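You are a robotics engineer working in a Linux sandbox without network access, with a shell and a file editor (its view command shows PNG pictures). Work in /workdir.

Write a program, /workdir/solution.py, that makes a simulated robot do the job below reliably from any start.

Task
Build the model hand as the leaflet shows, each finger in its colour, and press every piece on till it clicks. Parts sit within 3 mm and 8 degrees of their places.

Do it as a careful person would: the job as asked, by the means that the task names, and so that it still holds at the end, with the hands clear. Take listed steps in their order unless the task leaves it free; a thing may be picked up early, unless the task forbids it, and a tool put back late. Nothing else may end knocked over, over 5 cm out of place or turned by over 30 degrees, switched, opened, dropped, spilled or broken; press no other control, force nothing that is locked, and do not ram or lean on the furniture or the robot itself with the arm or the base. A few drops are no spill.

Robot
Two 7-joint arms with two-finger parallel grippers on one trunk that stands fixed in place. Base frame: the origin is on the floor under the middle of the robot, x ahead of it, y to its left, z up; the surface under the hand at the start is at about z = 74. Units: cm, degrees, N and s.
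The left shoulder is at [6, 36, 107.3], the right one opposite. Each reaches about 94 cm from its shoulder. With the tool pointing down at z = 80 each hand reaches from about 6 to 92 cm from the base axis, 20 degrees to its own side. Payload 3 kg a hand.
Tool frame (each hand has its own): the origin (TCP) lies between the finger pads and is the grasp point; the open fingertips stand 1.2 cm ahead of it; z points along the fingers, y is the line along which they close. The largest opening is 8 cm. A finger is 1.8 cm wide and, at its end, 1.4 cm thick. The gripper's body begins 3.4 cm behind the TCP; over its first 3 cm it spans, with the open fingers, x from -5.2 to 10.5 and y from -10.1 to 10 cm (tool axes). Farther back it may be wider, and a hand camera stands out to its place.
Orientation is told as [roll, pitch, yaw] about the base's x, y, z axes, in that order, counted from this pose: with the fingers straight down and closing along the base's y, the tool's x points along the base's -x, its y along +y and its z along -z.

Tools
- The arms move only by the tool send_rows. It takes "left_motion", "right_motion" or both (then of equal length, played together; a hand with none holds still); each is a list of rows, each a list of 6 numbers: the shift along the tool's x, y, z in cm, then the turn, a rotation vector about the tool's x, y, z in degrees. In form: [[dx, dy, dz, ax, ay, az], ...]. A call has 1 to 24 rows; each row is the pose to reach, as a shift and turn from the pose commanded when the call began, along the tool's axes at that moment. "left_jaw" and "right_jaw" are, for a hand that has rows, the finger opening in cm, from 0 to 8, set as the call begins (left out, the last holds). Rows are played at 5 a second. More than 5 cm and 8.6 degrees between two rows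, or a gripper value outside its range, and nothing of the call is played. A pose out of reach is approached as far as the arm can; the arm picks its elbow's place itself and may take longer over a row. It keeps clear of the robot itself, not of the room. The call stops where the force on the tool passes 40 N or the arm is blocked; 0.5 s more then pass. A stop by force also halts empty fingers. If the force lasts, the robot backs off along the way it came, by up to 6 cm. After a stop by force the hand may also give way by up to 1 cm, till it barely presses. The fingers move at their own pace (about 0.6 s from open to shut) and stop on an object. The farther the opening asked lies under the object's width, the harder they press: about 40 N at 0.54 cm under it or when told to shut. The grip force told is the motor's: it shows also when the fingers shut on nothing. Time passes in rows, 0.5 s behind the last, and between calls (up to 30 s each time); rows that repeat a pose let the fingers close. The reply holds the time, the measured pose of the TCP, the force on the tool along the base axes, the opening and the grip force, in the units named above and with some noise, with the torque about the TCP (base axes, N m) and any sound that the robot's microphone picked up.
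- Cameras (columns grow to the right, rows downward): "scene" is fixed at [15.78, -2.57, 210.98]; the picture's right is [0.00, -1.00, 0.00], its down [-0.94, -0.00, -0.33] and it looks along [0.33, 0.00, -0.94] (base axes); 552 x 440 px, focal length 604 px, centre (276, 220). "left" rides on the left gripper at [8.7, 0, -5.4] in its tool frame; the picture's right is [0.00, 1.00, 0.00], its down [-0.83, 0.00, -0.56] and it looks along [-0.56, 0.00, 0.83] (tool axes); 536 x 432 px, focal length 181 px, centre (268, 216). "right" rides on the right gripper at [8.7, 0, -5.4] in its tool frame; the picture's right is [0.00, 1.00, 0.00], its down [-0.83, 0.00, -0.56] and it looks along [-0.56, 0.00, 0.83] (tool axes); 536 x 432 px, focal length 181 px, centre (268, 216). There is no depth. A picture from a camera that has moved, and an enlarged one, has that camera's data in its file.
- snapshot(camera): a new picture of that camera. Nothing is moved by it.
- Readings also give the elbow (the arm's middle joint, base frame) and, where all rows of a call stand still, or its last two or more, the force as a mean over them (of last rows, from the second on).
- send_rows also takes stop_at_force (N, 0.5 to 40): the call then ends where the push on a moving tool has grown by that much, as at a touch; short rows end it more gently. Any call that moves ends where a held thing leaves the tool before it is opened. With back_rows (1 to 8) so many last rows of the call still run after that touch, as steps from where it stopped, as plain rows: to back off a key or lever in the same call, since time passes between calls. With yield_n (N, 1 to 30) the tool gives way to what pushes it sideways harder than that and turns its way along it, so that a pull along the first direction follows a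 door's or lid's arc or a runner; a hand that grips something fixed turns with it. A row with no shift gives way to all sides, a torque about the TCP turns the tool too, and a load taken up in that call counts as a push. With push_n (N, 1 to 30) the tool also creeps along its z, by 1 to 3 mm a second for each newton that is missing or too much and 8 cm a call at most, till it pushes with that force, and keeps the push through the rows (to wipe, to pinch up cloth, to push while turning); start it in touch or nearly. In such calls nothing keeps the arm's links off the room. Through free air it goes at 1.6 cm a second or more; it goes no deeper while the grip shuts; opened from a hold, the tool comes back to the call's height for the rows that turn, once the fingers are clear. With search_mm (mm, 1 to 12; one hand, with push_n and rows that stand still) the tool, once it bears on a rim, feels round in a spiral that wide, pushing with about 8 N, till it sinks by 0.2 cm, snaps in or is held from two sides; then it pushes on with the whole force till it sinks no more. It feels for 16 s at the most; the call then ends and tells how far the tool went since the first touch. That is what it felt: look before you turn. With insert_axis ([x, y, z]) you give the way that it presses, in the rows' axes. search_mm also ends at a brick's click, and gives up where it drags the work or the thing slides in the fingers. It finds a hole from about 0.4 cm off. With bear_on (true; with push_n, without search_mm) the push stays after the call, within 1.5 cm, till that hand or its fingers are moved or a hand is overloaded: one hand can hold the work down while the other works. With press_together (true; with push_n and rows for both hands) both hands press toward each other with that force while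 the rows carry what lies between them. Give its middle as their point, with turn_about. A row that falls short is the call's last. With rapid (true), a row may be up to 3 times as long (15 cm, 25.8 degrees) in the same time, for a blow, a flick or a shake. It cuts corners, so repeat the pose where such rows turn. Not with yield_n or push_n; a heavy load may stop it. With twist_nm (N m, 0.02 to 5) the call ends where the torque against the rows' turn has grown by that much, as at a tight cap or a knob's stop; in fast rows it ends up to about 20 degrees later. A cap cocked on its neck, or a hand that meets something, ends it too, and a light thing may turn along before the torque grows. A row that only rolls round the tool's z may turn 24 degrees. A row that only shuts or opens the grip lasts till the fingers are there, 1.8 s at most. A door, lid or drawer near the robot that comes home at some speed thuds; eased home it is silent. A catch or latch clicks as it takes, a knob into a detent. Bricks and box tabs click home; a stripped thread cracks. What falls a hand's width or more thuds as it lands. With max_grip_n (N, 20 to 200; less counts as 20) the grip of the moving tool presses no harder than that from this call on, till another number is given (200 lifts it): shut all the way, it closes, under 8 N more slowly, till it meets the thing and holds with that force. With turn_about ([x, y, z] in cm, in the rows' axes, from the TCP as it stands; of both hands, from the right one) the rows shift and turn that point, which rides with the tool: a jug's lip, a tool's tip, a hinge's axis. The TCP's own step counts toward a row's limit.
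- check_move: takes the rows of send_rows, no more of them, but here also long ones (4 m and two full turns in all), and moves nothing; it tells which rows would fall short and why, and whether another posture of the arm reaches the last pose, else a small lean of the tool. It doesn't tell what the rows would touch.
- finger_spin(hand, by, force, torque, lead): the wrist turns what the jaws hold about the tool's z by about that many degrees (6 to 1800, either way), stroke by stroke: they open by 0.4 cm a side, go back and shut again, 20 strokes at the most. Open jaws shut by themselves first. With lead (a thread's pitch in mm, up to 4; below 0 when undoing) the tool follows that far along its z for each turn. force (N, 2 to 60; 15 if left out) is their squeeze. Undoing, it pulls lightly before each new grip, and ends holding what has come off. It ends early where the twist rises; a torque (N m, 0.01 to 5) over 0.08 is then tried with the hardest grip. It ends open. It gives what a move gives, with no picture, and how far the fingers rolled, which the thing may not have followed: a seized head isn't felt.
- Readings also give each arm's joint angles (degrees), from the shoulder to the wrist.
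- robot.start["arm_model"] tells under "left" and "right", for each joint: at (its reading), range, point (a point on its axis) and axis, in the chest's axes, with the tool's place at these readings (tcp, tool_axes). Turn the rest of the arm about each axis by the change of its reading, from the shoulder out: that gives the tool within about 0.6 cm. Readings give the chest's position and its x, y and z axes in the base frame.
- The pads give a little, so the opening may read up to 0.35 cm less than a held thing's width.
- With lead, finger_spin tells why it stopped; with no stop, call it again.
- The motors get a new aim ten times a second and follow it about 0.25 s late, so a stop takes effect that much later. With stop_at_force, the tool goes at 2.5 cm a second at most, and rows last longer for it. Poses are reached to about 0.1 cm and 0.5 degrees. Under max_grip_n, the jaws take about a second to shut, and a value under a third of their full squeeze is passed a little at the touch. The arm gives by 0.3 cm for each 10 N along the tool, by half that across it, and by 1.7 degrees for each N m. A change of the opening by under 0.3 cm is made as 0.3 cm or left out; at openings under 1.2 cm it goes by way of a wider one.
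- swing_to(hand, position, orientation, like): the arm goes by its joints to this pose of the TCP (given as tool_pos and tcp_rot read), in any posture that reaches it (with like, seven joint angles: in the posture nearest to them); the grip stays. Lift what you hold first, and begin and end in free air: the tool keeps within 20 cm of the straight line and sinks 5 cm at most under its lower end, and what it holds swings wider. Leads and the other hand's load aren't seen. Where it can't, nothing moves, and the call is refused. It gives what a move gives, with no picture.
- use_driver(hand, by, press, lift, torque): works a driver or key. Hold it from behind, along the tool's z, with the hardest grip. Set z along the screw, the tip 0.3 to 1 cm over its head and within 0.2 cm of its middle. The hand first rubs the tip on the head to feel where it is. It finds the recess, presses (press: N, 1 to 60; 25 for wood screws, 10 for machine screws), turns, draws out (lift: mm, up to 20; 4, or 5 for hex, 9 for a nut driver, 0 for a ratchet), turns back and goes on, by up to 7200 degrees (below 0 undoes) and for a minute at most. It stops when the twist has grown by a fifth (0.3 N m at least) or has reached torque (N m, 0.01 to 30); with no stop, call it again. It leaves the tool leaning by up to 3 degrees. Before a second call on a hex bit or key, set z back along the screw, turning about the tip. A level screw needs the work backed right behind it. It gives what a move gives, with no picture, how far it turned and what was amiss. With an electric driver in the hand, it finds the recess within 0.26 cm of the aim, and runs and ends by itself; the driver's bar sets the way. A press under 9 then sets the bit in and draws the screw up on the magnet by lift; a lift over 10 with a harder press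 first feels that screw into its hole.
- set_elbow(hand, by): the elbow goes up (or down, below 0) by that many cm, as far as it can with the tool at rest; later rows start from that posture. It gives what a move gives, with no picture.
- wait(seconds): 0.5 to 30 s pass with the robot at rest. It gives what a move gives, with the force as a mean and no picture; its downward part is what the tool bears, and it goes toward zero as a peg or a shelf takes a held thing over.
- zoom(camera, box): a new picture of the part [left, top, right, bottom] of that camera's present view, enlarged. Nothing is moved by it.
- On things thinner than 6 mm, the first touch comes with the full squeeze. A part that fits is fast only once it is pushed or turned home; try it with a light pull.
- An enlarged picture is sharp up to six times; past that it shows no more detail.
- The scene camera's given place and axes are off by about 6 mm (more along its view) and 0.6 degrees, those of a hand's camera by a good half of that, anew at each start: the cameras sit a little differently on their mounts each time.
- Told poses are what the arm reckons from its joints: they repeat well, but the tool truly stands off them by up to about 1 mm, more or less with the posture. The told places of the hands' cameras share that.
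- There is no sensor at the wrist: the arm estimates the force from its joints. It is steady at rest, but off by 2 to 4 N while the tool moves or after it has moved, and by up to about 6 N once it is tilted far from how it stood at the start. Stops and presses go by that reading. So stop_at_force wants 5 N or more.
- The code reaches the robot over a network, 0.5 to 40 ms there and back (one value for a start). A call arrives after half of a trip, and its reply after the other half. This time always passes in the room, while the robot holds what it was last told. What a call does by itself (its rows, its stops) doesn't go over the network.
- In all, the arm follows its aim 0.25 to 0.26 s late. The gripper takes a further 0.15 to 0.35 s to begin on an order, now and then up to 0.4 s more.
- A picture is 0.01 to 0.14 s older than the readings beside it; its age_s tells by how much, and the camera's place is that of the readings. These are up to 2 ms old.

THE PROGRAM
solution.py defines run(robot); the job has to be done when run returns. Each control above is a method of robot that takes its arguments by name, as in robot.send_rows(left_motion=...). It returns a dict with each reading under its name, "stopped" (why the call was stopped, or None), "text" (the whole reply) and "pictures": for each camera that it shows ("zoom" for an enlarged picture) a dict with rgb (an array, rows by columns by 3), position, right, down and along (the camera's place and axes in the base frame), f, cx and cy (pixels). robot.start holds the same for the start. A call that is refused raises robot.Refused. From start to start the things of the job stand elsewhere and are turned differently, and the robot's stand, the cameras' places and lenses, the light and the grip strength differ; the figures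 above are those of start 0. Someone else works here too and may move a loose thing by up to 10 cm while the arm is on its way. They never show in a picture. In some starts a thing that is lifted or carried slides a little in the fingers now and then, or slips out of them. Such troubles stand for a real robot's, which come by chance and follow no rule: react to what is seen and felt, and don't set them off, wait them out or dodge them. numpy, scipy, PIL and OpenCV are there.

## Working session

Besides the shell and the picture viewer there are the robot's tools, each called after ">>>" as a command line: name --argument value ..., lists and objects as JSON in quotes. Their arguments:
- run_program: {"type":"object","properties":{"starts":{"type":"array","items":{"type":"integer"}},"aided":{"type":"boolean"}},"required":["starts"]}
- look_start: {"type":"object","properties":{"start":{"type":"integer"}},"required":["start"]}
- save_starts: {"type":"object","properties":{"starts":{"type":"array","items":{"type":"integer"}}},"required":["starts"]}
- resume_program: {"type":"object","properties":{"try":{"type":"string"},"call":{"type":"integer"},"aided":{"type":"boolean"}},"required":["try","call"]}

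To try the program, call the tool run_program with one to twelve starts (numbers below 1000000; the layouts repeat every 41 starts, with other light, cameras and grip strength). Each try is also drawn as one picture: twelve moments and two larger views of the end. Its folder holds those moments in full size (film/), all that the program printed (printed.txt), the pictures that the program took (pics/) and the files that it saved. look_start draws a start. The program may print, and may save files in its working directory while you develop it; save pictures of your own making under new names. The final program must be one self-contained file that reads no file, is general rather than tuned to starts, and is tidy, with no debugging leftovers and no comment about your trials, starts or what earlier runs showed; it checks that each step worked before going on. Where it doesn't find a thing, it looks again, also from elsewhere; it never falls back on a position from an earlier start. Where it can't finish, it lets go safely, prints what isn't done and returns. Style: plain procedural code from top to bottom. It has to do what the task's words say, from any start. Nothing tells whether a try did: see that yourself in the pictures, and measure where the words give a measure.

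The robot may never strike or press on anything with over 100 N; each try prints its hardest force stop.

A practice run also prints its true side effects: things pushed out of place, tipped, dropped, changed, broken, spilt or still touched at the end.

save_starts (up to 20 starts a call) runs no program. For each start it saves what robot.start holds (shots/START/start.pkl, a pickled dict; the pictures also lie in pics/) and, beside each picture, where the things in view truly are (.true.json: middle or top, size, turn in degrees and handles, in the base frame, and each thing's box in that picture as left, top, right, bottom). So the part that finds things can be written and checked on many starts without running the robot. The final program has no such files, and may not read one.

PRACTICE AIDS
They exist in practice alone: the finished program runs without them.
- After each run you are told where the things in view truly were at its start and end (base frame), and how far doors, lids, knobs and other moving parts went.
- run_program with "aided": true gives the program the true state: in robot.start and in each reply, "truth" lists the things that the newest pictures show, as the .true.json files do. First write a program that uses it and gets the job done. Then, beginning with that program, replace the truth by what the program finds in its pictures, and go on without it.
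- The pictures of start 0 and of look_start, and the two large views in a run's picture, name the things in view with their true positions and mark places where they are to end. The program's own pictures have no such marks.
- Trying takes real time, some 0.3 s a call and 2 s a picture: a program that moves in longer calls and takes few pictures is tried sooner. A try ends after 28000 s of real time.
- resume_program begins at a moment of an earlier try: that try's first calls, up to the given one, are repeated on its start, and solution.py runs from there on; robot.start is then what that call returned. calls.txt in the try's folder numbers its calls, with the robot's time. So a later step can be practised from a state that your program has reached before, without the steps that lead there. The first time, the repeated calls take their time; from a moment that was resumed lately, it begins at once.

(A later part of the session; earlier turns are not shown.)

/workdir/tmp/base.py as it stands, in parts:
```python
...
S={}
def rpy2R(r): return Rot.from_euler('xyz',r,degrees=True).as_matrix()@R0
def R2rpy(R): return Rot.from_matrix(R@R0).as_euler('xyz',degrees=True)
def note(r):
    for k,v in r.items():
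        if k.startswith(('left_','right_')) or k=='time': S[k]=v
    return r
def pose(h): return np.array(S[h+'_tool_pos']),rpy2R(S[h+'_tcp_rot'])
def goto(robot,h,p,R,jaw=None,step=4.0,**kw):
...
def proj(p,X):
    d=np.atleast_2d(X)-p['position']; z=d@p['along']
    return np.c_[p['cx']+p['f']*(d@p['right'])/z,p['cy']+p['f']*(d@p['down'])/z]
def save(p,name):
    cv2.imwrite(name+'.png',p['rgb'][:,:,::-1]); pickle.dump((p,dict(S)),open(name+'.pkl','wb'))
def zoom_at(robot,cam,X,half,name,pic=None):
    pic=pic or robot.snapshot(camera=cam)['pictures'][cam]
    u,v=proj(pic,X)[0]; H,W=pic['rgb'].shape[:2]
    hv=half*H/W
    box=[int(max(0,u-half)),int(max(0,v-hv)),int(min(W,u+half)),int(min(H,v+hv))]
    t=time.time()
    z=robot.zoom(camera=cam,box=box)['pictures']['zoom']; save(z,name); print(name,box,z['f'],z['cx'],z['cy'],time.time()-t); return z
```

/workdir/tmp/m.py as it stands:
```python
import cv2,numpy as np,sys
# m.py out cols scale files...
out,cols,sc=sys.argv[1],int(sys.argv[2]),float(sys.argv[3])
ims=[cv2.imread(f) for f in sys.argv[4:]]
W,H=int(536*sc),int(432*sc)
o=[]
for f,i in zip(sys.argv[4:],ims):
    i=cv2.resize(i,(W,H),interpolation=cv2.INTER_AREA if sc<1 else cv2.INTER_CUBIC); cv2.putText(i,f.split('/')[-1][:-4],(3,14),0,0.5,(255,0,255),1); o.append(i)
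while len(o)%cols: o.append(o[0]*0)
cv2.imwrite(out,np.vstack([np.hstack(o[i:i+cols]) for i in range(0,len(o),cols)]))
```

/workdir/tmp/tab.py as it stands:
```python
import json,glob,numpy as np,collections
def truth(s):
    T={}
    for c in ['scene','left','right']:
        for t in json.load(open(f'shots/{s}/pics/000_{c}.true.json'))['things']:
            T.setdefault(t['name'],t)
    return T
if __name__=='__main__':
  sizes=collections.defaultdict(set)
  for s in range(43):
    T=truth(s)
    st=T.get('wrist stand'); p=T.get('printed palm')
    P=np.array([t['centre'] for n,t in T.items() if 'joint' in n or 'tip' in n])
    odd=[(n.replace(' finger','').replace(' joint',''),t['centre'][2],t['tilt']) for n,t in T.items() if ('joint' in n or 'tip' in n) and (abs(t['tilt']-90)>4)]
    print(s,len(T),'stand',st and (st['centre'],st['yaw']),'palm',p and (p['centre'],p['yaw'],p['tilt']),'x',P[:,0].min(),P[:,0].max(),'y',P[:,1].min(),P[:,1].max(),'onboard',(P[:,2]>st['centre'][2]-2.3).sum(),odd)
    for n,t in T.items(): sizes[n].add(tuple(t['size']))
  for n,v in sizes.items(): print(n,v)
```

>>> run_program --starts '[0]' --aided true

```text
start 0: the program ran to its end; ended at 37 s after 33 calls; force stops 0; side effects: none; picture: runs/008_start0/film.png
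truly, at the start (base frame, cm): wrist stand middle [55.3, -4.6, 77.8], turned -148.0 degrees; printed palm middle [88.6, -25.2, 75.2], turned 135.0 degrees; red knuckle joint middle [62.1, 34.4, 75.0], turned 57.0 degrees; red finger tip middle [73.3, -7.9, 74.9], turned 170.0 degrees; orange knuckle joint middle [76.1, 7.8, 74.9], turned -56.0 degrees; orange finger joint middle [68.4, -2.7, 74.9], turned 2.0 degrees; orange finger tip middle [73.0, 16.3, 74.8], turned -172.0 degrees; yellow knuckle joint middle [60.5, -17.9, 74.9], turned 86.0 degrees; yellow finger joint middle [78.0, 14.1, 74.9], turned -46.0 degrees; yellow finger tip middle [69.9, -15.9, 74.8], turned -98.0 degrees; green knuckle joint middle [50.5, -22.6, 74.9], turned -157.0 degrees; green finger joint middle [51.9, 24.9, 74.9], turned 142.0 degrees; green finger tip middle [70.6, 10.4, 74.8], turned -73.0 degrees; blue knuckle joint middle [75.8, -13.9, 74.9], turned 118.0 degrees; blue finger joint middle [55.8, -39.3, 74.8], turned 149.0 degrees; blue finger tip middle [68.0, 5.3, 74.7], turned -64.0 degrees
truly, at the end (base frame, cm): wrist stand middle [42.0, -2.1, 77.8], turned 122.0 degrees; printed palm middle [88.6, -25.2, 75.2], turned 135.0 degrees; red knuckle joint middle [62.1, 34.4, 75.0], turned 57.0 degrees; red finger tip middle [73.3, -7.9, 74.9], turned 170.0 degrees; orange knuckle joint middle [76.1, 7.8, 74.9], turned -56.0 degrees; orange finger joint middle [68.4, -2.7, 74.9], turned 2.0 degrees; orange finger tip middle [73.0, 16.3, 74.8], turned -172.0 degrees; yellow knuckle joint middle [60.5, -17.9, 74.9], turned 86.0 degrees; yellow finger joint middle [78.0, 14.1, 74.9], turned -46.0 degrees; yellow finger tip middle [69.9, -15.9, 74.8], turned -98.0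 degrees; green knuckle joint middle [50.5, -22.6, 74.9], turned -157.0 degrees; green finger joint middle [51.9, 24.9, 74.9], turned 142.0 degrees; green finger tip middle [70.6, 10.4, 74.8], turned -73.0 degrees; blue knuckle joint middle [75.8, -13.9, 74.9], turned 118.0 degrees; blue finger joint middle [55.8, -39.3, 74.8], turned 149.0 degrees; blue finger tip middle [68.0, 5.3, 74.7], turned -64.0 degrees
 -0.06]
right_finger_gap: 3.7
right_gripper_force: 39.8
right_joint angles: [21.5, 33.0, 10.5, 118.3, -11.1, 30.0, 8.3]
right_elbow: [27.82, -25.81, 129.38]
right joints allow a turn about the tool's z of: [150.0, -250.0]
chest position: [0.02, 0.01, 107.29]
chest axes: [[1.0, 0.0, -0.0001], [0.0, 1.0, 0.0], [0.0001, 0.0, 1.0]]
goto right [55.3 -4.6 84. ] -> [55.34, -4.52, 84.07] [0.0, -0.2, 32.1] None [] 2.09
time: 26.8
left_tool_pos: [45.05, 40.0, 109.97]
left_tcp_rot: [0.1, 0.0, -0.1]
left_wrist_force: [-0.1, -1.2, 0.8]
left_mean force: [-0.05, -1.26, 0.72]
left_ft_torque: [0.0, 0.21, 0.05]
left_finger_gap: 8.0
left_gripper_force: 0.0
left_joint angles: [1.7, -28.9, -6.7, 143.0, -3.6, 65.8, -2.8]
left_elbow: [-2.11, 37.22, 138.9]
right_tool_pos: [55.34, -4.53, 84.06]
right_tcp_rot: [0.0, -0.2, 32.1]
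right_wrist_force: [-0.3, 1.9, -8.1]
right_mean force: [-0.22, 1.8, -7.96]
right_ft_torque: [-0.19, -0.05, -0.24]
right_finger_gap: 3.7
right_gripper_force: 40.0
right_joint angles: [20.4, 26.9, 12.0, 119.7, -9.6, 34.1, 6.9]
right_elbow: [25.5, -26.91, 131.79]
chest position: [0.02, 0.01, 107.29]
chest axes: [[1.0, 0.0, -0.0002], [0.0, 1.0, 0.0], [0.0002, 0.0, 1.0]]
goto right [42 -2 84] -> [41.96, -2.03, 83.94] [0.0, 0.1, -58.1] None [] 5.05
goto right [42. -2. 79.] -> [41.99, -2.02, 79.26] [0.1, 0.1, -58.1] stopped in row 2 (right hand): the force on the tool changed by as much as was asked; the commanded pose now lies on the row's line, as far along as the tool got [] 3.03
time: 33.2
left_tool_pos: [45.04, 40.0, 109.98]
left_tcp_rot: [0.1, 0.0, -0.1]
left_wrist_force: [0.6, -0.7, 0.5]
left_ft_torque: [-0.03, 0.23, 0.05]
left_finger_gap: 8.0
left_gripper_force: 0.0
left_joint angles: [1.7, -28.9, -6.7, 143.0, -3.6, 65.8, -2.8]
left_elbow: [-2.11, 37.22, 138.9]
right_tool_pos: [41.99, -2.02, 79.26]
right_tcp_rot: [0.1, 0.1, -58.1]
right_wrist_force: [-1.2, -1.0, -4.2]
right_ft_torque: [0.03, 0.04, 0.13]
right_finger_gap: 3.7
right_gripper_force: 39.6
right_joint angles: [44.0, 22.8, -0.6, 137.4, 0.8, 19.8, 100.8]
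right_elbow: [20.31, -22.3, 133.21]
right joints allow a turn about the tool's z of: [60.0, -350.0]
chest position: [0.02, 0.01, 107.29]
chest axes: [[1.0, 0.0, -0.0001], [0.0, 1.0, 0.0], [0.0001, 0.0, 1.0]]
stopped in row 2 (right hand): the force on the tool changed by as much as was asked; the commanded pose now lies on the row's line, as far along as the tool got
goto right [ 42  -2 100] -> [41.98, -1.9, 100.07] [-0.3, 0.0, -58.0] None [] 1.75
```

```bash
cd /workdir; R=runs/008_start0; python3 tmp/m.py tmp/a.png 3 1 $R/stand_top.png $R/stand_side.png $R/yellow_knuckle_joint.png $R/yellow_finger_tip.png $R/blue_knuckle_joint.png $R/red_finger_tip.png
```

```text
(no output)
```

View /workdir/tmp/a.png

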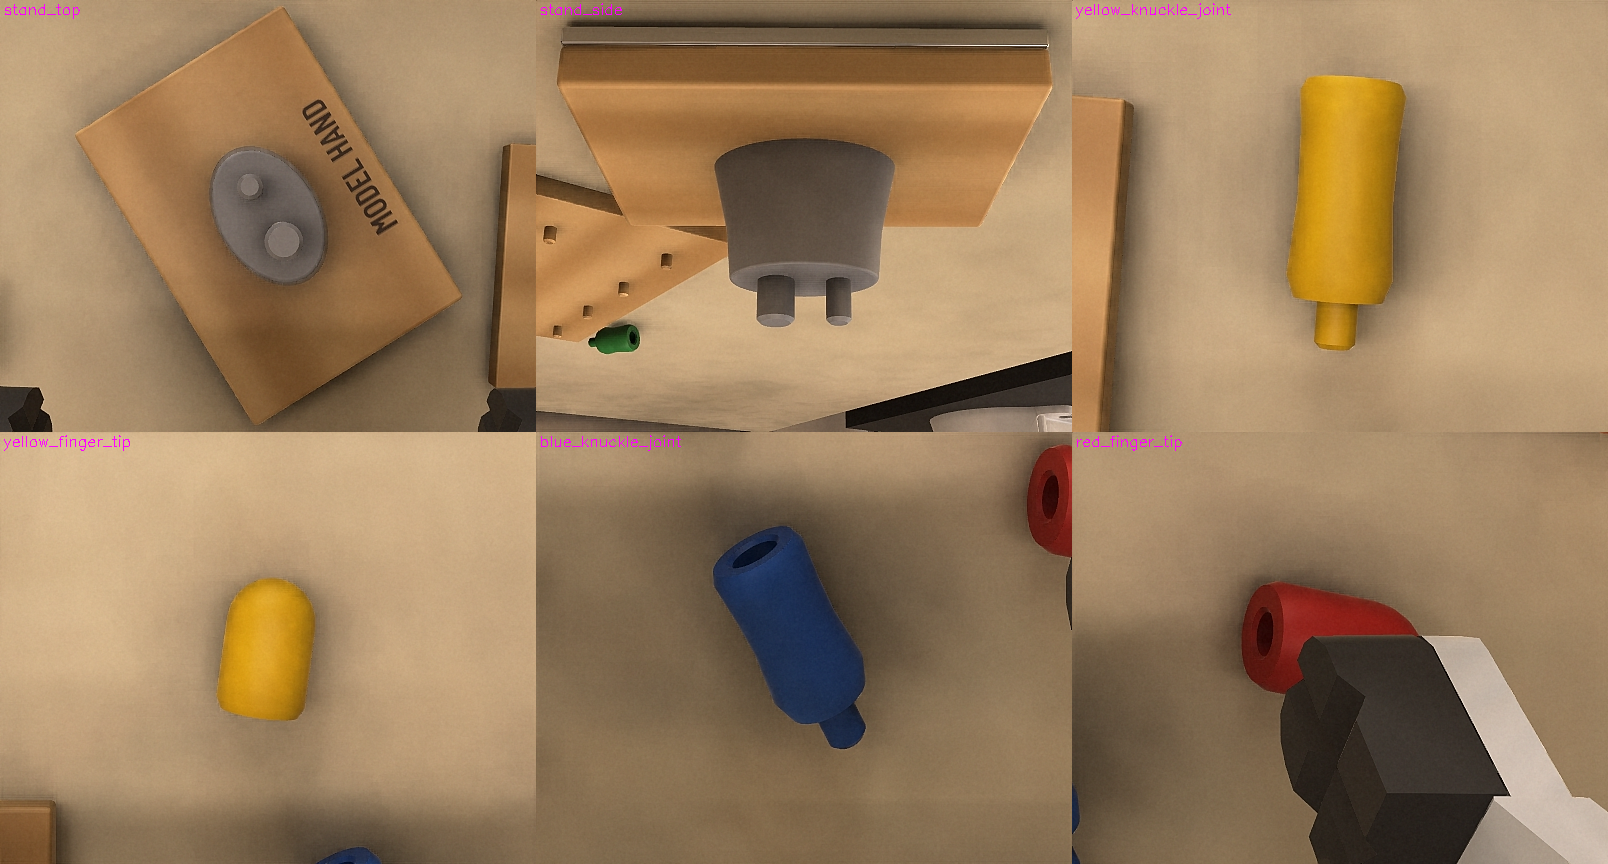

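```bash
cd /workdir; cat > tmp/rect.py <<'E'
import sys; sys.path.insert(0,'/workdir/tmp')
from base import *
def rect(p,O,ex,ey,xr,yr,s,grid=True):
    xs=np.arange(xr[0]*s,xr[1]*s)/s; ys=np.arange(yr[1]*s,yr[0]*s,-1)/s
    X,Y=np.meshgrid(xs,ys); P=np.array(O)+X[...,None]*np.array(ex)+Y[...,None]*np.array(ey)
    uv=(proj(p,P.reshape(-1,3))-0.5).reshape(*X.shape,2).astype(np.float32)
    im=cv2.remap(p['rgb'][:,:,::-1].copy(),uv[...,0],uv[...,1],cv2.INTER_CUBIC)
    if grid:
        o=im.copy()
        for x in range(int(np.ceil(xr[0])),int(xr[1])+1):
            u=int(round((x-xr[0])*s)); cv2.line(o,(u,0),(u,im.shape[0]),(255,255,0),1); cv2.putText(im,str(x),(u+2,12),0,0.4,(255,255,255),1); cv2.putText(o,str(x),(u+2,12),0,0.4,(255,255,255),1)
        for y in range(int(np.ceil(yr[0])),int(yr[1])+1):
            v=int(round((yr[1]-y)*s)); cv2.line(o,(0,v),(im.shape[1],v),(255,255,0),1); cv2.putText(im,str(y),(2,v-2),0,0.4,(255,255,255),1); cv2.putText(o,str(y),(2,v-2),0,0.4,(255,255,255),1)
        im=cv2.addWeighted(im,0.7,o,0.3,0)
    return im
def L(f): return pickle.load(open(f,'rb'))[0]
def dirv(a): return np.array([np.cos(np.radians(a)),np.sin(np.radians(a)),0])
if __name__=='__main__':
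    a=rect(L('runs/006_start0/palm_top.pkl'),[88.6,-25.2,76.4],dirv(135),dirv(45),(-7,7),(-5.5,5.5),70)
    b=rect(L('runs/008_start0/stand_side.pkl'),[55.3,-4.6,74],dirv(-148),[0,0,1],(-4,4),(-2,9),70)
    cv2.imwrite('tmp/a.png',np.hstack([a,b]))
E
python3 tmp/rect.py
```

```text
(no output)
```

View /workdir/tmp/a.png

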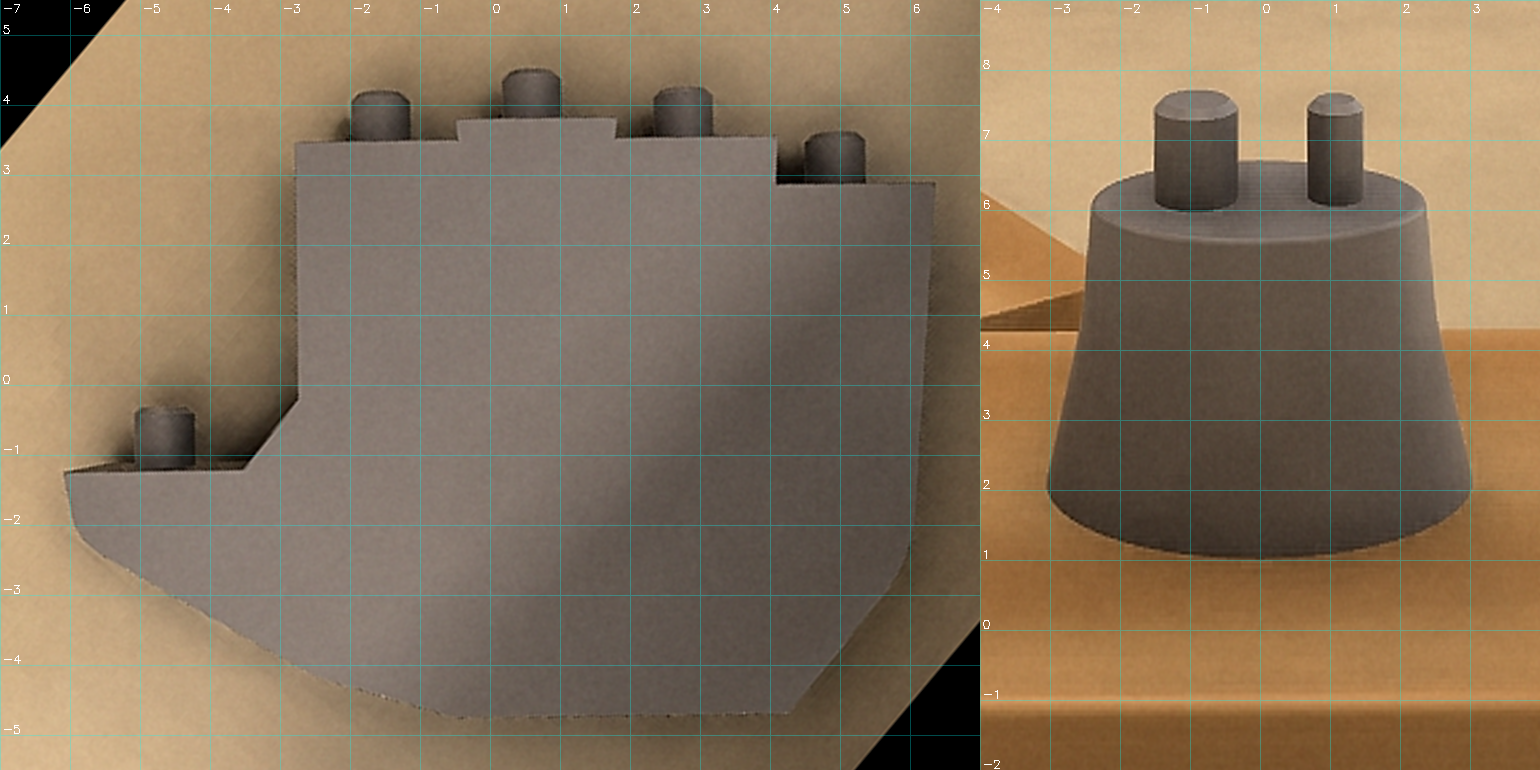

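```bash
cd /workdir; cat > tmp/far.py <<'E'
import sys; sys.path.insert(0,'tmp')
from tab import truth
import numpy as np
for s in range(41):
    T=truth(s); out=[]
    for n,t in T.items():
        c=np.array(t['centre']); d=min(np.hypot(c[0]-6,c[1]-36),np.hypot(c[0]-6,c[1]+36))
        if n=='printed palm':
            a=np.radians(t['yaw']); th=c[:2]-5.1*np.array([np.cos(a),np.sin(a)])
            dt=min(np.hypot(th[0]-6,th[1]-36),np.hypot(th[0]-6,th[1]+36))
            out.append(f'PALM d={d:.0f} thumb={dt:.0f} tilt {t["tilt"]} |')
        elif d>78: out.append(f'{n.split()[0][0]}{n.split()[-2][0]}{n.split()[-1][0]} {d:.1f} {c[:2]} yaw{t["yaw"]};')
    print(s,*out)
E
python3 tmp/far.py; python3 - <<'E'
import pickle,numpy as np
for s in range(0,41,5):
    d=pickle.load(open(f'/workdir/shots/{s}/start.pkl','rb')); print(d['chest position'],d['arm_model']['left']['point'][0])
E
```

```text
0 PALM d=83 thumb=87 tilt 90 |
1 PALM d=76 thumb=79 tilt 90 | ykj 84.2 [83.2  2.3] yaw-126.0; bkj 85.8 [ 89.3 -15.6] yaw-150.0;
2 PALM d=66 thumb=65 tilt 90 | rkj 81.1 [81.9 -7.5] yaw-62.0; ofj 78.2 [ 83.  -22.5] yaw106.0;
3 PALM d=71 thumb=70 tilt 84 | rft 79.1 [79.5  6.8] yaw-20.0;
4 PALM d=77 thumb=74 tilt 90 | rkj 81.3 [80.4  3.3] yaw34.0; gkj 82.7 [ 87.6 -22.5] yaw-56.0; bkj 85.0 [ 90.6 -28.2] yaw43.0;
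5 PALM d=78 thumb=83 tilt 90 | rft 80.0 [77.9  1. ] yaw172.0;
6 PALM d=42 thumb=39 tilt 90 | ofj 85.1 [ 90.6 -26.5] yaw82.0; ykj 79.0 [76.7  0.7] yaw-170.0; gfj 79.1 [81.7 13. ] yaw-78.0;
7 PALM d=75 thumb=79 tilt 87 | gfj 78.8 [78.2 -4.5] yaw89.0;
8 PALM d=68 thumb=69 tilt 0 | bkj 81.0 [ 85.3 -19.3] yaw172.0;
9 PALM d=75 thumb=73 tilt 90 | rkj 79.7 [80.6 -7.9] yaw98.0; yfj 80.4 [79.2 -2.7] yaw-97.0; gkj 85.5 [ 91.2 -29.1] yaw60.0;
10 PALM d=82 thumb=78 tilt 90 | ykj 88.1 [ 90.9 -12.4] yaw-69.0;
11 PALM d=85 thumb=90 tilt 90 |
12 PALM d=87 thumb=91 tilt 86 | rkj 80.5 [83.4 13.9] yaw-99.0; okj 84.4 [82.7 -0.8] yaw-70.0; ykj 81.8 [81.5  4.6] yaw102.0;
13 PALM d=87 thumb=82 tilt 0 | gft 81.5 [83.6 11.1] yaw-107.0; bfj 85.1 [ 89.5 -19.4] yaw-43.0; bft 78.8 [78.7 -5.6] yaw-49.0;
14 PALM d=48 thumb=46 tilt 90 | rft 86.4 [84.7  0.3] yaw-88.0; ofj 83.7 [83.8 -5.1] yaw-159.0; ykj 80.4 [ 84.4 -18.3] yaw0.0; bkj 86.9 [ 91.7 -21.4] yaw152.0; bft 78.8 [80.9 11.4] yaw63.0;
15 PALM d=69 thumb=72 tilt 90 | gfj 81.3 [83.  -9.8] yaw-144.0;
16 PALM d=74 thumb=72 tilt 90 |
17 PALM d=71 thumb=71 tilt 90 |
18 PALM d=76 thumb=77 tilt 0 | ofj 78.7 [ 84.7 -38.1] yaw28.0; yfj 82.8 [83.5  6.8] yaw124.0; bfj 78.1 [ 82.2 -19.1] yaw99.0;
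19 PALM d=81 thumb=84 tilt 90 | okj 79.4 [81.8 12.4] yaw171.0;
20 PALM d=61 thumb=56 tilt 89 |
21 PALM d=85 thumb=80 tilt 88 | rft 79.5 [80.   6.9] yaw-139.0; okj 78.7 [82.4 17.1] yaw-35.0; gkj 78.5 [76.5 -1.5] yaw2.0; gfj 81.7 [81.7 -5.2] yaw129.0;
22 PALM d=80 thumb=75 tilt 0 | oft 80.8 [79.6  2.6] yaw106.0; yfj 81.7 [81.9 -5.7] yaw-3.0;
23 PALM d=70 thumb=74 tilt 90 | ykj 83.3 [ 88.2 -22.4] yaw-139.0;
24 PALM d=67 thumb=70 tilt 90 | ykj 82.9 [ 86.7 -17. ] yaw-33.0;
25 PALM d=66 thumb=62 tilt 90 | ykj 78.0 [76.7 -3. ] yaw61.0;
26 PALM d=73 thumb=74 tilt 90 |
27 PALM d=84 thumb=84 tilt 94 | rft 82.0 [82.6  6.6] yaw156.0; yfj 84.1 [83.7 -3.7] yaw-113.0;
28 PALM d=83 thumb=81 tilt 94 | gfj 78.8 [76.6 -1. ] yaw126.0;
29 PALM d=79 thumb=78 tilt 90 | oft 81.8 [80.6  2.4] yaw-103.0; gkj 86.4 [ 92.4 -35.3] yaw149.0;
30 PALM d=73 thumb=77 tilt 13 |
31 PALM d=83 thumb=79 tilt 93 | ykj 80.9 [78.5  0.2] yaw177.0; gfj 78.7 [78.   4.2] yaw110.0;
32 PALM d=77 thumb=72 tilt 90 | rft 80.5 [81.9 -9.2] yaw-4.0;
33 PALM d=74 thumb=74 tilt 90 | rkj 82.2 [80.3  0.9] yaw82.0; rft 79.6 [77.2  0.4] yaw7.0; bkj 82.0 [83.3 -8.6] yaw102.0;
34 PALM d=62 thumb=60 tilt 90 | gfj 79.5 [ 83.5 -18.1] yaw33.0;
35 PALM d=76 thumb=72 tilt 90 | ykj 80.3 [78.9  2.4] yaw-76.0; yft 80.1 [79.6 -4.3] yaw-107.0;
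36 PALM d=88 thumb=86 tilt 0 |
37 PALM d=83 thumb=86 tilt 0 | yfj 79.4 [79.2 -5.3] yaw-5.0; gft 79.9 [78.3  2.1] yaw-120.0;
38 PALM d=62 thumb=57 tilt 90 | ofj 78.1 [77.9 -5.4] yaw-153.0;
39 PALM d=80 thumb=77 tilt 90 | yfj 78.8 [77.7 -3.3] yaw-69.0;
40 PALM d=59 thumb=63 tilt 90 | oft 82.7 [82.3  4.1] yaw-179.0; bft 81.0 [80.4 -4. ] yaw10.0;
[0.01, 0.01, 107.29] [6.0, 36.0, 0.0]
[-0.01, 0.0, 107.31] [6.0, 36.0, 0.0]
[0.01, 0.0, 107.3] [6.0, 36.0, 0.0]
[-0.02, 0.0, 107.31] [6.0, 36.0, 0.0]
[0.01, -0.01, 107.3] [6.0, 36.0, 0.0]
[-0.01, 0.01, 107.3] [6.0, 36.0, 0.0]
[-0.01, -0.01, 107.31] [6.0, 36.0, 0.0]
[-0.01, -0.01, 107.3] [6.0, 36.0, 0.0]
[0.01, -0.0, 107.3] [6.0, 36.0, 0.0]
```

```bash
cd /workdir; cat > tmp/kin.py <<'E'
import numpy as np, pickle
from scipy.spatial.transform import Rotation as Rot
def fk_poe(m,q):
    R=np.eye(3);t=np.zeros(3);pts=[];axs=[]
    for i in range(7):
        a=np.array(m['axis'][i]);a/=np.linalg.norm(a);p=np.array(m['point'][i])
        pts.append(R@p+t);axs.append(R@a)
        r=Rot.from_rotvec(a*np.radians(q[i]-m['at'][i])).as_matrix()
        t=R@(p-r@p)+t;R=R@r
    return R@np.array(m['tcp'])+t,R@np.array(m['tool_axes']).T,np.array(pts),np.array(axs)
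if __name__=='__main__':
    np.set_printoptions(precision=3,suppress=True)
    for s in (0,5):
      d=pickle.load(open(f'shots/{s}/start.pkl','rb'))
      for h in ('left','right'):
        p,R,pts,axs=fk_poe(d['arm_model'][h],np.zeros(7)); print(h,p);print(R);print(np.c_[pts,axs])
E
python3 tmp/kin.py
```

```text
left [-2.805 36.004 90.699]
[[ 1. -0. -0.]
 [ 0.  1. -0.]
 [ 0.  0.  1.]]
[[ 6.    36.     0.     0.     0.    -1.   ]
 [ 6.    36.     0.     0.     1.     0.   ]
 [ 5.998 36.003 31.599  0.    -0.    -1.   ]
 [14.247 36.    31.604 -0.     1.     0.   ]
 [ 5.997 35.994 70.006  0.     0.    -1.   ]
 [ 5.997 35.994 70.006 -0.     1.     0.   ]
 [-2.811 35.998 80.699  0.     0.    -1.   ]]
right [ -2.801 -35.998  90.701]
[[ 1. -0.  0.]
 [ 0.  1. -0.]
 [-0.  0.  1.]]
[[  6.    -36.      0.      0.      0.      1.   ]
 [  6.    -36.      0.      0.      1.      0.   ]
 [  5.998 -36.     31.597  -0.      0.      1.   ]
 [ 14.25  -36.004  31.597  -0.      1.     -0.   ]
 [  5.996 -36.     69.998  -0.      0.      1.   ]
 [  5.996 -36.     69.998  -0.      1.     -0.   ]
 [ -2.795 -36.     80.701   0.     -0.      1.   ]]
left [-2.812 36.003 90.695]
[[ 1.  0. -0.]
 [-0.  1.  0.]
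 [ 0. -0.  1.]]
[[ 6.    36.     0.     0.     0.    -1.   ]
 [ 6.    36.     0.     0.     1.     0.   ]
 [ 5.998 35.996 31.597  0.     0.    -1.   ]
 [14.248 36.002 31.6    0.     1.    -0.   ]
 [ 5.993 36.002 69.996  0.    -0.    -1.   ]
 [ 5.993 36.002 69.996  0.     1.    -0.   ]
 [-2.812 36.    80.695  0.    -0.    -1.   ]]
right [ -2.808 -36.009  90.696]
[[ 1. -0.  0.]
 [ 0.  1. -0.]
 [-0.  0.  1.]]
[[  6.    -36.      0.      0.      0.      1.   ]
 [  6.    -36.      0.      0.      1.      0.   ]
 [  5.999 -35.997  31.603  -0.     -0.      1.   ]
 [ 14.247 -35.995  31.599  -0.      1.      0.   ]
 [  5.995 -36.005  69.999  -0.     -0.      1.   ]
 [  5.995 -36.005  69.999  -0.      1.      0.   ]
 [ -2.804 -36.006  80.696   0.     -0.      1.   ]]
```

```bash
cd /workdir; cat >> tmp/base.py <<'E'
def dirv(a): return np.array([np.cos(np.radians(a)),np.sin(np.radians(a)),0])
Z=np.array([0,0,1.])
def leanR(psi,theta,cam_up):
    z=-np.sin(np.radians(theta))*dirv(psi)-np.cos(np.radians(theta))*Z
    x=(-np.cos(np.radians(theta))*dirv(psi)+np.sin(np.radians(theta))*Z)*(1 if cam_up else -1)
    return np.c_[x,np.cross(z,x),z]
LO=np.array([-164,-99,-164,6,-164,-33,-209.]);HI=np.array([164,99,164,174,164,179,119.])
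def ik(h,p,R,step=3):
    sg=-1 if h=='left' else 1
    S0=np.array([6,-36*sg,107.3]); q7=np.radians(np.arange(-208,119,step))*sg
    x6=np.cos(q7)[:,None]*R[:,0]-np.sin(q7)[:,None]*R[:,1]; z6=R[:,2]; y6=np.cross(z6,x6)
    d=p-20.7*z6+8.8*x6-S0; L2=(d*d).sum(1); out=[]
    with np.errstate(invalid='ignore'):
        q4=np.radians(26.76)+np.arccos((L2-32.66**2-39.276**2)/(2*32.66*39.276))
        dx=8.25*np.cos(q4)-31.6*np.sin(q4)-8.25; dz=8.25*np.sin(q4)+31.6*np.cos(q4)+38.4
        A=d@z6;B=-(d*x6).sum(1)
        for s in (1,-1):
            q6=np.arctan2(B,A)+s*np.arccos(dz/np.hypot(A,B)); q6=(q6+np.pi/2)%(2*np.pi)-np.pi/2
            z4=np.cos(q6)[:,None]*z6-np.sin(q6)[:,None]*x6; x4=(d-dz[:,None]*z4)/dx[:,None]; y4=np.cross(z4,x4)
            q5=np.arctan2(-(y6*x4).sum(1),(y6*y4).sum(1))
            z3=np.cos(q4)[:,None]*z4-np.sin(q4)[:,None]*x4; x3=np.cross(y4,z3)
            for t in (1,-1):
                q2=t*np.arccos(np.clip(z3[:,2],-1,1)); q1=np.arctan2(t*z3[:,1],t*z3[:,0]); q3=np.arctan2(t*y4[:,2],-t*x3[:,2])
                out.append(np.degrees(np.c_[sg*q1,q2,sg*q3,q4,sg*q5,q6,sg*q7]))
    Q=np.vstack(out); return Q[((Q>LO)&(Q<HI)).all(1)]
def bestq(h,p,R):
    Q=ik(h,np.array(p,float),R)
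    if not len(Q): return None
    m=np.minimum(Q-LO,HI-Q).min(1)
    c=np.abs(Q[:,2])*0.5+np.abs(Q[:,0]-15)*0.2+np.abs(Q[:,4])*0.1+3*np.maximum(0,25-m)
    return Q[np.argmin(c)]
def swing(robot,h,p,R):
    q=bestq(h,p,R); t=time.time()
    r=note(robot.swing_to(hand=h,position=list(map(float,p)),orientation=list(map(float,R2rpy(R))),like=list(map(float,q))))
    print('swing',h,np.round(p,1),q.round(0),'->',S[h+'_joint angles'],S[h+'_tool_pos'],r['stopped'],S['time'],round(time.time()-t,1)); return r
def jaw(robot,h,w,**kw):
    r=note(robot.send_rows(**{h+'_motion':[[0]*6],h+'_jaw':w},**kw)); print('jaw',w,S[h+'_finger_gap'],S[h+'_gripper_force'],extra(r)); return r
def extra(r): return [l for l in r['text'].split('\n') if not l.startswith(('left','right','time','chest'))]
def snap(robot,cam,name):
    r=robot.snapshot(camera=cam); save(r['pictures'][cam],name); return r
def truth(robot,name):
    r=robot.snapshot(camera='scene'); T={t['name']:t for t in r['truth']}; print(name,T.get(name)); return T.get(name),r['pictures']['scene']
E
cat > tmp/t.py <<'E'
import sys; sys.path.insert(0,'tmp')
from base import *; from kin import *
np.set_printoptions(precision=1,suppress=True,linewidth=200)
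d=pickle.load(open('shots/0/start.pkl','rb'))
for h in ('left','right'):
    p=np.array([55,5,90.]);R=leanR(150,45,False);Q=ik(h,p,R)
    e=[np.linalg.norm(fk_poe(d['arm_model'][h],q)[0]+[0,0,107.3]-p)+np.abs(fk_poe(d['arm_model'][h],q)[1]-R).max() for q in Q]; print(len(Q),max(e))
for up in (True,False):
  for P in ([45,0,92],[55,0,92],[65,0,92],[45,0,75.6],[60,-10,75.6],[60,-35,75.6],[72,-10,75.6]):
    print(up,P,''.join('#' if (lambda Q: len(Q) and np.minimum(Q-LO,HI-Q).min(1).max()>15)(ik('right',np.array(P,float),leanR(a,45,up))) else '.' for a in range(0,360,10)))
E
python3 tmp/t.py; python3 - <<'E'
import sys; sys.path.insert(0,'/workdir/tmp')
import os; os.chdir('/workdir')
from tab import truth
for n,t in truth(8).items(): print(n,t['centre'],t['yaw'],t['tilt'])
E
```

```text
139 0.02071484153826579
47 0.019186561107908392
True [45, 0, 92] ####################################
True [55, 0, 92] ####################################
True [65, 0, 92] .........##########################.
True [45, 0, 75.6] #####################...############
True [60, -10, 75.6] #####################.##############
True [60, -35, 75.6] #################...################
True [72, -10, 75.6] .........#######################....
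False [45, 0, 92] ####################################
False [55, 0, 92] #########.##########################
False [65, 0, 92] ..........#########################.
False [45, 0, 75.6] #####################...############
False [60, -10, 75.6] #########.###########.##############
False [60, -35, 75.6] #################...################
False [72, -10, 75.6] ...........#####################....
wrist stand [62.7, -4.0, 77.8] 2.0 0
printed palm [73.1, -26.7, 79.3] -90.0 0
red knuckle joint [54.6, 20.6, 75.0] 81.0 89
red finger tip [55.3, 27.4, 74.9] 108.0 92
orange knuckle joint [66.8, 9.1, 75.8] -111.0 90
orange finger joint [50.0, -20.2, 75.8] -13.0 89
orange finger tip [37.3, 12.1, 74.8] 147.0 92
yellow knuckle joint [69.1, -38.5, 74.9] -61.0 90
yellow finger joint [77.1, 22.3, 74.9] -23.0 89
yellow finger tip [83.5, -28.6, 74.8] -14.0 92
green knuckle joint [66.7, -14.2, 74.9] 75.0 90
green finger joint [77.0, 11.9, 74.9] 109.0 89
green finger tip [71.0, 30.4, 74.8] 4.0 92
blue knuckle joint [85.3, -19.3, 74.9] 172.0 89
blue finger joint [54.8, 8.6, 74.8] -58.0 89
blue finger tip [66.3, 20.6, 75.6] 132.0 93
```

```bash
cd /workdir; cat tmp/base.py > solution.py; cat >> solution.py <<'E'
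def F(h): return S[h+'_wrist_force']
def run(robot):
    note(robot.start); h='right'
    goto(robot,'left',[45,45,110],rpy2R([0,0,0]))
    R=rpy2R([0,0,2]); swing(robot,h,[62.7,-4,95],R)
    goto(robot,h,[62.7,-4,79.2],R,jaw=6); jaw(robot,h,0)
    goto(robot,h,[62.7,-4,86],R); R=rpy2R([0,0,180]); goto(robot,h,[54,-2,86],rpy2R([0,0,90])); goto(robot,h,[46,0,86],R)
    goto(robot,h,[46,0,80],R); goto(robot,h,[46,0,79.0],R,stop_at_force=8); jaw(robot,h,6); goto(robot,h,[46,0,100],R)
    st,_=truth(robot,'wrist stand')
    O=np.array(st['centre']);O[2]=80.2; ex=dirv(st['yaw'])
    R=rpy2R([0,0,90]); swing(robot,h,[73.1,-28.4,100],R)
    goto(robot,h,[73.1,-28.4,74.55+6.6],R,jaw=5); jaw(robot,h,0)
    robot.wait(seconds=1); print(F(h))
    goto(robot,h,[73.1,-28.4,95],R); r=note(robot.wait(seconds=1)); print(F(h))
    snap(robot,h,'palm_held')
    R=rpy2R([0,0,st['yaw']-180]); goto(robot,h,O+[0,0,6.6+6],R); goto(robot,h,O+[0,0,6.6+1.8],R)
    snap(robot,h,'palm_over')
    r=note(robot.send_rows(right_motion=[[0]*6],push_n=30,search_mm=4)); print(extra(r),r['stopped'],pose(h)[0],F(h),S['time'])
    jaw(robot,h,5); goto(robot,h,O+[0,0,25],R)
    truth(robot,'printed palm')
E
```

```text
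(no output)
```

>>> run_program --starts '[8]' --aided true

```text
start 8: the program ran to its end; ended at 39 s after 26 calls; force stops 0; side effects: none; picture: runs/009_start8/film.png
truly, at the start (base frame, cm): wrist stand middle [62.7, -4.0, 77.8], turned 2.0 degrees; printed palm middle [73.1, -26.7, 79.3], turned -90.0 degrees; red knuckle joint middle [54.6, 20.6, 75.0], turned 81.0 degrees; red finger tip middle [55.3, 27.4, 74.9], turned 108.0 degrees; orange knuckle joint middle [66.8, 9.1, 75.8], turned -111.0 degrees; orange finger joint middle [50.0, -20.2, 75.8], turned -13.0 degrees; orange finger tip middle [37.3, 12.1, 74.8], turned 147.0 degrees; yellow knuckle joint middle [69.1, -38.5, 74.9], turned -61.0 degrees; yellow finger joint middle [77.1, 22.3, 74.9], turned -23.0 degrees; yellow finger tip middle [83.5, -28.6, 74.8], turned -14.0 degrees; green knuckle joint middle [66.7, -14.2, 74.9], turned 75.0 degrees; green finger joint middle [77.0, 11.9, 74.9], turned 109.0 degrees; green finger tip middle [71.0, 30.4, 74.8], turned 4.0 degrees; blue knuckle joint middle [85.3, -19.3, 74.9], turned 172.0 degrees; blue finger joint middle [54.8, 8.6, 74.8], turned -58.0 degrees; blue finger tip middle [66.3, 20.6, 75.6], turned 132.0 degrees
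truly, at the end (base frame, cm): wrist stand middle [46.1, 0.0, 77.8], turned 180.0 degrees; printed palm middle [47.8, 0.0, 85.0], turned 180.0 degrees; red knuckle joint middle [54.6, 20.6, 75.0], turned 81.0 degrees; red finger tip middle [55.3, 27.4, 74.9], turned 108.0 degrees; orange knuckle joint middle [66.8, 9.1, 75.8], turned -111.0 degrees; orange finger joint middle [50.0, -20.2, 75.8], turned -13.0 degrees; orange finger tip middle [37.3, 12.1, 74.8], turned 147.0 degrees; yellow knuckle joint middle [69.1, -38.5, 74.9], turned -61.0 degrees; yellow finger joint middle [77.1, 22.3, 74.9], turned -23.0 degrees; yellow finger tip middle [83.5, -28.6, 74.8], turned -14.0 degrees; green knuckle joint middle [66.7, -14.2, 74.9], turned 75.0 degrees; green finger joint middle [77.0, 11.9, 74.9], turned 109.0 degrees; green finger tip middle [71.0, 30.4, 74.8], turned 4.0 degrees; blue knuckle joint middle [85.3, -19.3, 74.9], turned 172.0 degrees; blue finger joint middle [54.8, 8.6, 74.8], turned -58.0 degrees; blue finger tip middle [66.3, 20.6, 75.6], turned 132.0 degrees
goto left [ 45  45 110] -> [44.98, 45.04, 109.97] [-0.2, -0.1, 0.1] None [] 1.4
swing right [62.7 -4.  95. ] [ 25.  25.   5. 102.  -2.  53.  29.] -> [25.0, 25.1, 5.0, 102.3, -2.6, 52.9, 29.2] [62.69, -3.98, 95.01] None 3.2 1.5
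goto right [62.7 -4.  79.2] -> [62.81, -3.96, 79.23] [-0.1, 0.0, 2.3] None [] 1.19
jaw 0 3.7 39.9 []
goto right [62.7 -4.  86. ] -> [62.73, -4.06, 86.03] [0.3, -0.1, 1.8] None [] 2.84
goto right [54 -2 86] -> [53.94, -2.03, 85.93] [0.1, 0.0, 89.8] None [] 4.64
goto right [46  0 86] -> [45.89, 0.02, 85.95] [0.0, 0.1, -179.8] None [] 4.05
goto right [46  0 80] -> [46.04, -0.07, 80.08] [-0.1, 0.2, -180.0] None [] 0.94
goto right [46.  0. 79.] -> [46.03, -0.04, 79.22] [-0.1, 0.2, -180.0] stopped in row 1 (right hand): the force on the tool changed by as much as was asked; the commanded pose now lies on the row's line, as far along as the tool got [] 1.56
jaw 6 6.02 0.1 []
goto right [ 46   0 100] -> [46.09, 0.11, 99.98] [0.2, -0.2, -179.9] None [] 1.58
wrist stand {'name': 'wrist stand', 'centre': [46.1, 0.0, 77.8], 'size': [14.0, 10.0, 7.6], 'yaw': 180.0, 'tilt': 0, 'foot_top_z': [74.0, 81.6]}
swing right [ 73.1 -28.4 100. ] [ 11.  26.  -5.  93.   2.  61. -85.] -> [9.5, 25.9, -3.6, 93.2, 1.9, 61.0, -84.6] [73.12, -28.42, 99.98] None 21.5 1.6
goto right [ 73.1  -28.4   81.15] -> [73.19, -28.44, 81.2] [0.0, -0.1, 89.8] None [] 0.95
jaw 0 2.38 39.0 []
[-1.6, 1.1, 0.4]
goto right [ 73.1 -28.4  95. ] -> [73.01, -28.31, 94.99] [0.0, 0.4, 90.2] None [] 1.35
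[0.4, 1.6, -1.6]
goto right [46.1  0.  92.8] -> [46.24, 0.09, 92.9] [0.2, -0.1, 0.1] None [] 3.58
goto right [46.1  0.  88.6] -> [46.13, 0.07, 88.57] [0.3, -0.1, -0.3] None [] 1.93
['the right tool went since the first touch: [-0.11, -0.11, -1.26]', 'heard: snap', 'stopped in row 1 (right hand): it sank and bears again, or is held from two sides; the commanded pose is now the measured one'] stopped in row 1 (right hand): it sank and bears again, or is held from two sides; the commanded pose is now the measured one [ 4.605e+01 -6.000e-02  8.675e+01] [-0.9, 1.7, 1.2] 36.5
jaw 5 4.97 0.0 []
goto right [ 46.1   0.  105.2] -> [46.15, -0.03, 105.13] [0.0, 0.0, -0.3] None [] 1.48
printed palm {'name': 'printed palm', 'centre': [47.8, 0.0, 85.0], 'size': [12.6, 2.4, 9.5], 'yaw': 180.0, 'tilt': 0, 'foot_top_z': [80.2, 89.7]}
```

```bash
cd /workdir; cat tmp/base.py > solution.py; cat >> solution.py <<'E'
def F(h): return S[h+'_wrist_force']
def run(robot):
    note(robot.start)
    O=np.array([46.08,0,80.2]); ex=dirv(180)
    jobs=[('right','green knuckle joint',[66.7,-14.2,74.95],75,4.6,3.8,.95,O+1.15*ex+8.4*Z,205),
          ('left','blue finger joint',[54.8,8.6,74.83],-58,2.9,2.1,.83,None,155),
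          ('right','yellow knuckle joint',[69.1,-38.5,74.95],-61,4.9,4.1,.95,O-1.15*ex+8.7*Z,205),
          ('left','green finger tip',[71.0,30.4,74.8],4,2.4,2.4,.8,O+1.15*ex+12.2*Z,155)]
    goto(robot,'right',[45,-35,110],rpy2R([0,0,0]))
    for h,name,c,yaw,L,Lb,r,T,psi in [jobs[2],jobs[3]]:
        if 'tip' in name: T=O-1.15*ex+12.8*Z
        a=dirv(yaw-90); foot=np.array(c)-a*L/2
        R=leanR(yaw-90,45,True); s=min(Lb-1.0,2.2)
        p=foot+a*(s+0.21); p[2]=74+1.485+0.15
        swing(robot,h,p+25*Z,R); goto(robot,h,p+5*Z,R,jaw=3.5); goto(robot,h,p,R,step=2); snap(robot,h,name[:8]+'_a'); print(F(h))
        jaw(robot,h,0); 
        Rm=pose(h)[1]; ft=Rm.T@(foot-pose(h)[0])
        goto(robot,h,p+32*Z,R)
        R2=leanR(psi,45,False); p2=T-R2@ft
        swing(robot,h,p2+18*Z,R2); goto(robot,h,p2+4*Z,R2); goto(robot,h,p2+1.2*Z,R2,step=1.5)
        pic=snap(robot,h,name[:8]+'_b')['pictures'][h]; zoom_at(robot,h,T+1.5*Z,60,name[:8]+'_c',pic)
        r=note(robot.send_rows(**{h+'_motion':[[0]*6]},push_n=25,search_mm=4,insert_axis=list(map(float,-R2[2])))); print(extra(r),r['stopped'],pose(h)[0]-p2,F(h),S['time'])
        zoom_at(robot,h,T+1.5*Z,60,name[:8]+'_d',pic)
        jaw(robot,h,3); goto(robot,h,p2-4*R2[:,2],R2); goto(robot,h,p2-4*R2[:,2]+15*Z,R2)
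        truth(robot,name)
        swing(robot,h,[45,35 if h=='left' else -35,110],rpy2R([0,0,0]))
E
```

```text
(no output)
```

>>> resume_program --try "runs/009_start8" --call 26 --aided true

```text
start 8: the program ran to its end; ended at 110 s after 37 calls; force stops 0; side effects: none; picture: runs/010_start8/film.png
truly, at the start (base frame, cm): wrist stand middle [62.7, -4.0, 77.8], turned 2.0 degrees; printed palm middle [73.1, -26.7, 79.3], turned -90.0 degrees; red knuckle joint middle [54.6, 20.6, 75.0], turned 81.0 degrees; red finger tip middle [55.3, 27.4, 74.9], turned 108.0 degrees; orange knuckle joint middle [66.8, 9.1, 75.8], turned -111.0 degrees; orange finger joint middle [50.0, -20.2, 75.8], turned -13.0 degrees; orange finger tip middle [37.3, 12.1, 74.8], turned 147.0 degrees; yellow knuckle joint middle [69.1, -38.5, 74.9], turned -61.0 degrees; yellow finger joint middle [77.1, 22.3, 74.9], turned -23.0 degrees; yellow finger tip middle [83.5, -28.6, 74.8], turned -14.0 degrees; green knuckle joint middle [66.7, -14.2, 74.9], turned 75.0 degrees; green finger joint middle [77.0, 11.9, 74.9], turned 109.0 degrees; green finger tip middle [71.0, 30.4, 74.8], turned 4.0 degrees; blue knuckle joint middle [85.3, -19.3, 74.9], turned 172.0 degrees; blue finger joint middle [54.8, 8.6, 74.8], turned -58.0 degrees; blue finger tip middle [66.3, 20.6, 75.6], turned 132.0 degrees
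truly, at the end (base frame, cm): wrist stand middle [46.1, 0.0, 77.8], turned 180.0 degrees; printed palm middle [47.8, -0.1, 85.0], turned 180.0 degrees; red knuckle joint middle [54.6, 20.6, 75.0], turned 81.0 degrees; red finger tip middle [55.3, 27.4, 74.9], turned 108.0 degrees; orange knuckle joint middle [66.8, 9.1, 75.8], turned -111.0 degrees; orange finger joint middle [50.0, -20.2, 75.8], turned -13.0 degrees; orange finger tip middle [37.3, 12.1, 74.8], turned 147.0 degrees; yellow knuckle joint middle [47.3, 0.0, 91.3], turned 105.0 degrees; yellow finger joint middle [77.1, 22.3, 74.9], turned -23.0 degrees; yellow finger tip middle [83.5, -28.6, 74.8], turned -14.0 degrees; green knuckle joint middle [66.7, -14.2, 74.9], turned 75.0 degrees; green finger joint middle [77.0, 11.9, 74.9], turned 109.0 degrees; green finger tip middle [47.3, -0.1, 94.8], turned 61.0 degrees; blue knuckle joint middle [85.3, -19.3, 74.9], turned 172.0 degrees; blue finger joint middle [54.8, 8.6, 74.8], turned -58.0 degrees; blue finger tip middle [66.3, 20.6, 75.6], turned 132.0 degrees
ool went since the first touch: [-0.01, -0.04, -0.66]', 'heard: snap', 'stopped in row 1 (right hand): it sank and bears again, or is held from two sides; the commanded pose is now the measured one'] stopped in row 1 (right hand): it sank and bears again, or is held from two sides; the commanded pose is now the measured one [ 0.01410237 -0.03659346 -0.12026972] [-0.6, 2.6, 2.0] 62.3
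yellow k_d [205, 206, 325, 302] 810.3 281.4 46.3 1.2681338787078857
jaw 3 3.0 0.2 []
goto right [44.09 -1.49 94.2 ] -> [44.09, -1.51, 94.08] [0.0, -45.1, 24.9] None [] 0.83
goto right [ 44.09  -1.49 109.2 ] -> [44.13, -1.44, 109.25] [0.2, -44.7, 24.9] None [] 1.28
yellow knuckle joint {'name': 'yellow knuckle joint', 'centre': [47.2, -0.1, 91.3], 'size': [2.0, 1.9, 4.9], 'yaw': 116.0, 'tilt': 1, 'foot_top_z': [88.8, 93.8]}
swing right [ 45 -35 110] [  3. -29.  -1. 143.  -1.  66.   2.] -> [2.6, -29.1, -1.1, 143.3, -0.5, 65.8, 1.8] [45.04, -35.03, 109.98] None 67.8 1.8
swing left [ 71.   30.  100.6] [ 14.  31.   3.  87. -43.  84. -55.] -> [13.1, 31.7, 4.7, 86.8, -43.8, 84.4, -54.6] [71.07, 29.96, 100.58] None 70.4 1.9
goto left [71.03 29.99 80.64] -> [71.0, 30.07, 80.77] [0.1, 45.1, -86.1] None [] 1.11
goto left [71.03 29.99 75.64] -> [71.01, 29.92, 75.59] [0.0, 45.0, -86.2] None [] 1.2
[1.2, 0.8, 2.3]
jaw 0 1.54 38.5 []
goto left [ 71.03  29.99 107.64] -> [71.05, 30.03, 107.68] [0.0, 44.9, -85.9] None [] 2.57
swing left [ 46.5   0.3 112.6] [ 35. -17.   4. 144. -43.  12.  53.] -> [34.6, -16.9, 3.9, 143.7, -42.0, 12.5, 51.6] [46.54, 0.31, 112.66] None 80.6 6.1
goto left [46.54  0.29 98.65] -> [46.61, 0.18, 98.68] [0.5, -45.2, -25.3] None [] 2.47
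goto left [46.54  0.29 95.85] -> [46.57, 0.33, 95.84] [-0.2, -45.0, -24.7] None [] 2.35
green fi_c [208, 221, 328, 317] 810.3 268.0 -20.7 1.6391167640686035
['the left tool went since the first touch: [-0.01, 0.05, -0.01]'] None [0.03356548 0.08270478 0.52159974] [-0.7, 0.2, 8.7] 101.0
green fi_d [208, 221, 328, 317] 810.3 268.0 -20.7 1.1401913166046143
jaw 3 3.05 0.1 []
goto left [43.97  1.48 97.48] -> [43.85, 1.38, 97.22] [0.4, -44.8, -24.3] None [] 0.68
goto left [ 43.97   1.48 112.48] -> [43.98, 1.58, 112.5] [-0.3, -44.8, -25.1] None [] 1.06
green finger tip {'name': 'green finger tip', 'centre': [47.3, -0.1, 94.8], 'size': [1.7, 1.6, 2.4], 'yaw': 61.0, 'tilt': 3, 'foot_top_z': [93.5, 96.0]}
swing left [ 45  35 110] [  3. -29.  -1. 143.  -1.  66.   2.] -> [2.4, -29.2, -0.8, 143.5, -0.5, 65.7, 2.0] [44.96, 34.99, 109.97] None 109.7 3.6
```

```bash
cd /workdir; R=runs/010_start8; grep -E "jaw 0|first touch" $R/printed.txt | cut -c1-150; python3 tmp/m.py tmp/a.png 3 1 "$R/yellow k_a.png" "$R/yellow k_b.png" "$R/yellow k_c.png" "$R/green fi_a.png" "$R/green fi_c.png" "$R/green fi_d.png"
```

```text
jaw 0 1.78 38.8 []
['the right tool went since the first touch: [-0.01, -0.04, -0.66]', 'heard: snap', 'stopped in row 1 (right hand): it sank and bears again, or is hel
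jaw 0 1.54 38.5 []
['the left tool went since the first touch: [-0.01, 0.05, -0.01]'] None [0.03356548 0.08270478 0.52159974] [-0.7, 0.2, 8.7] 101.0
```

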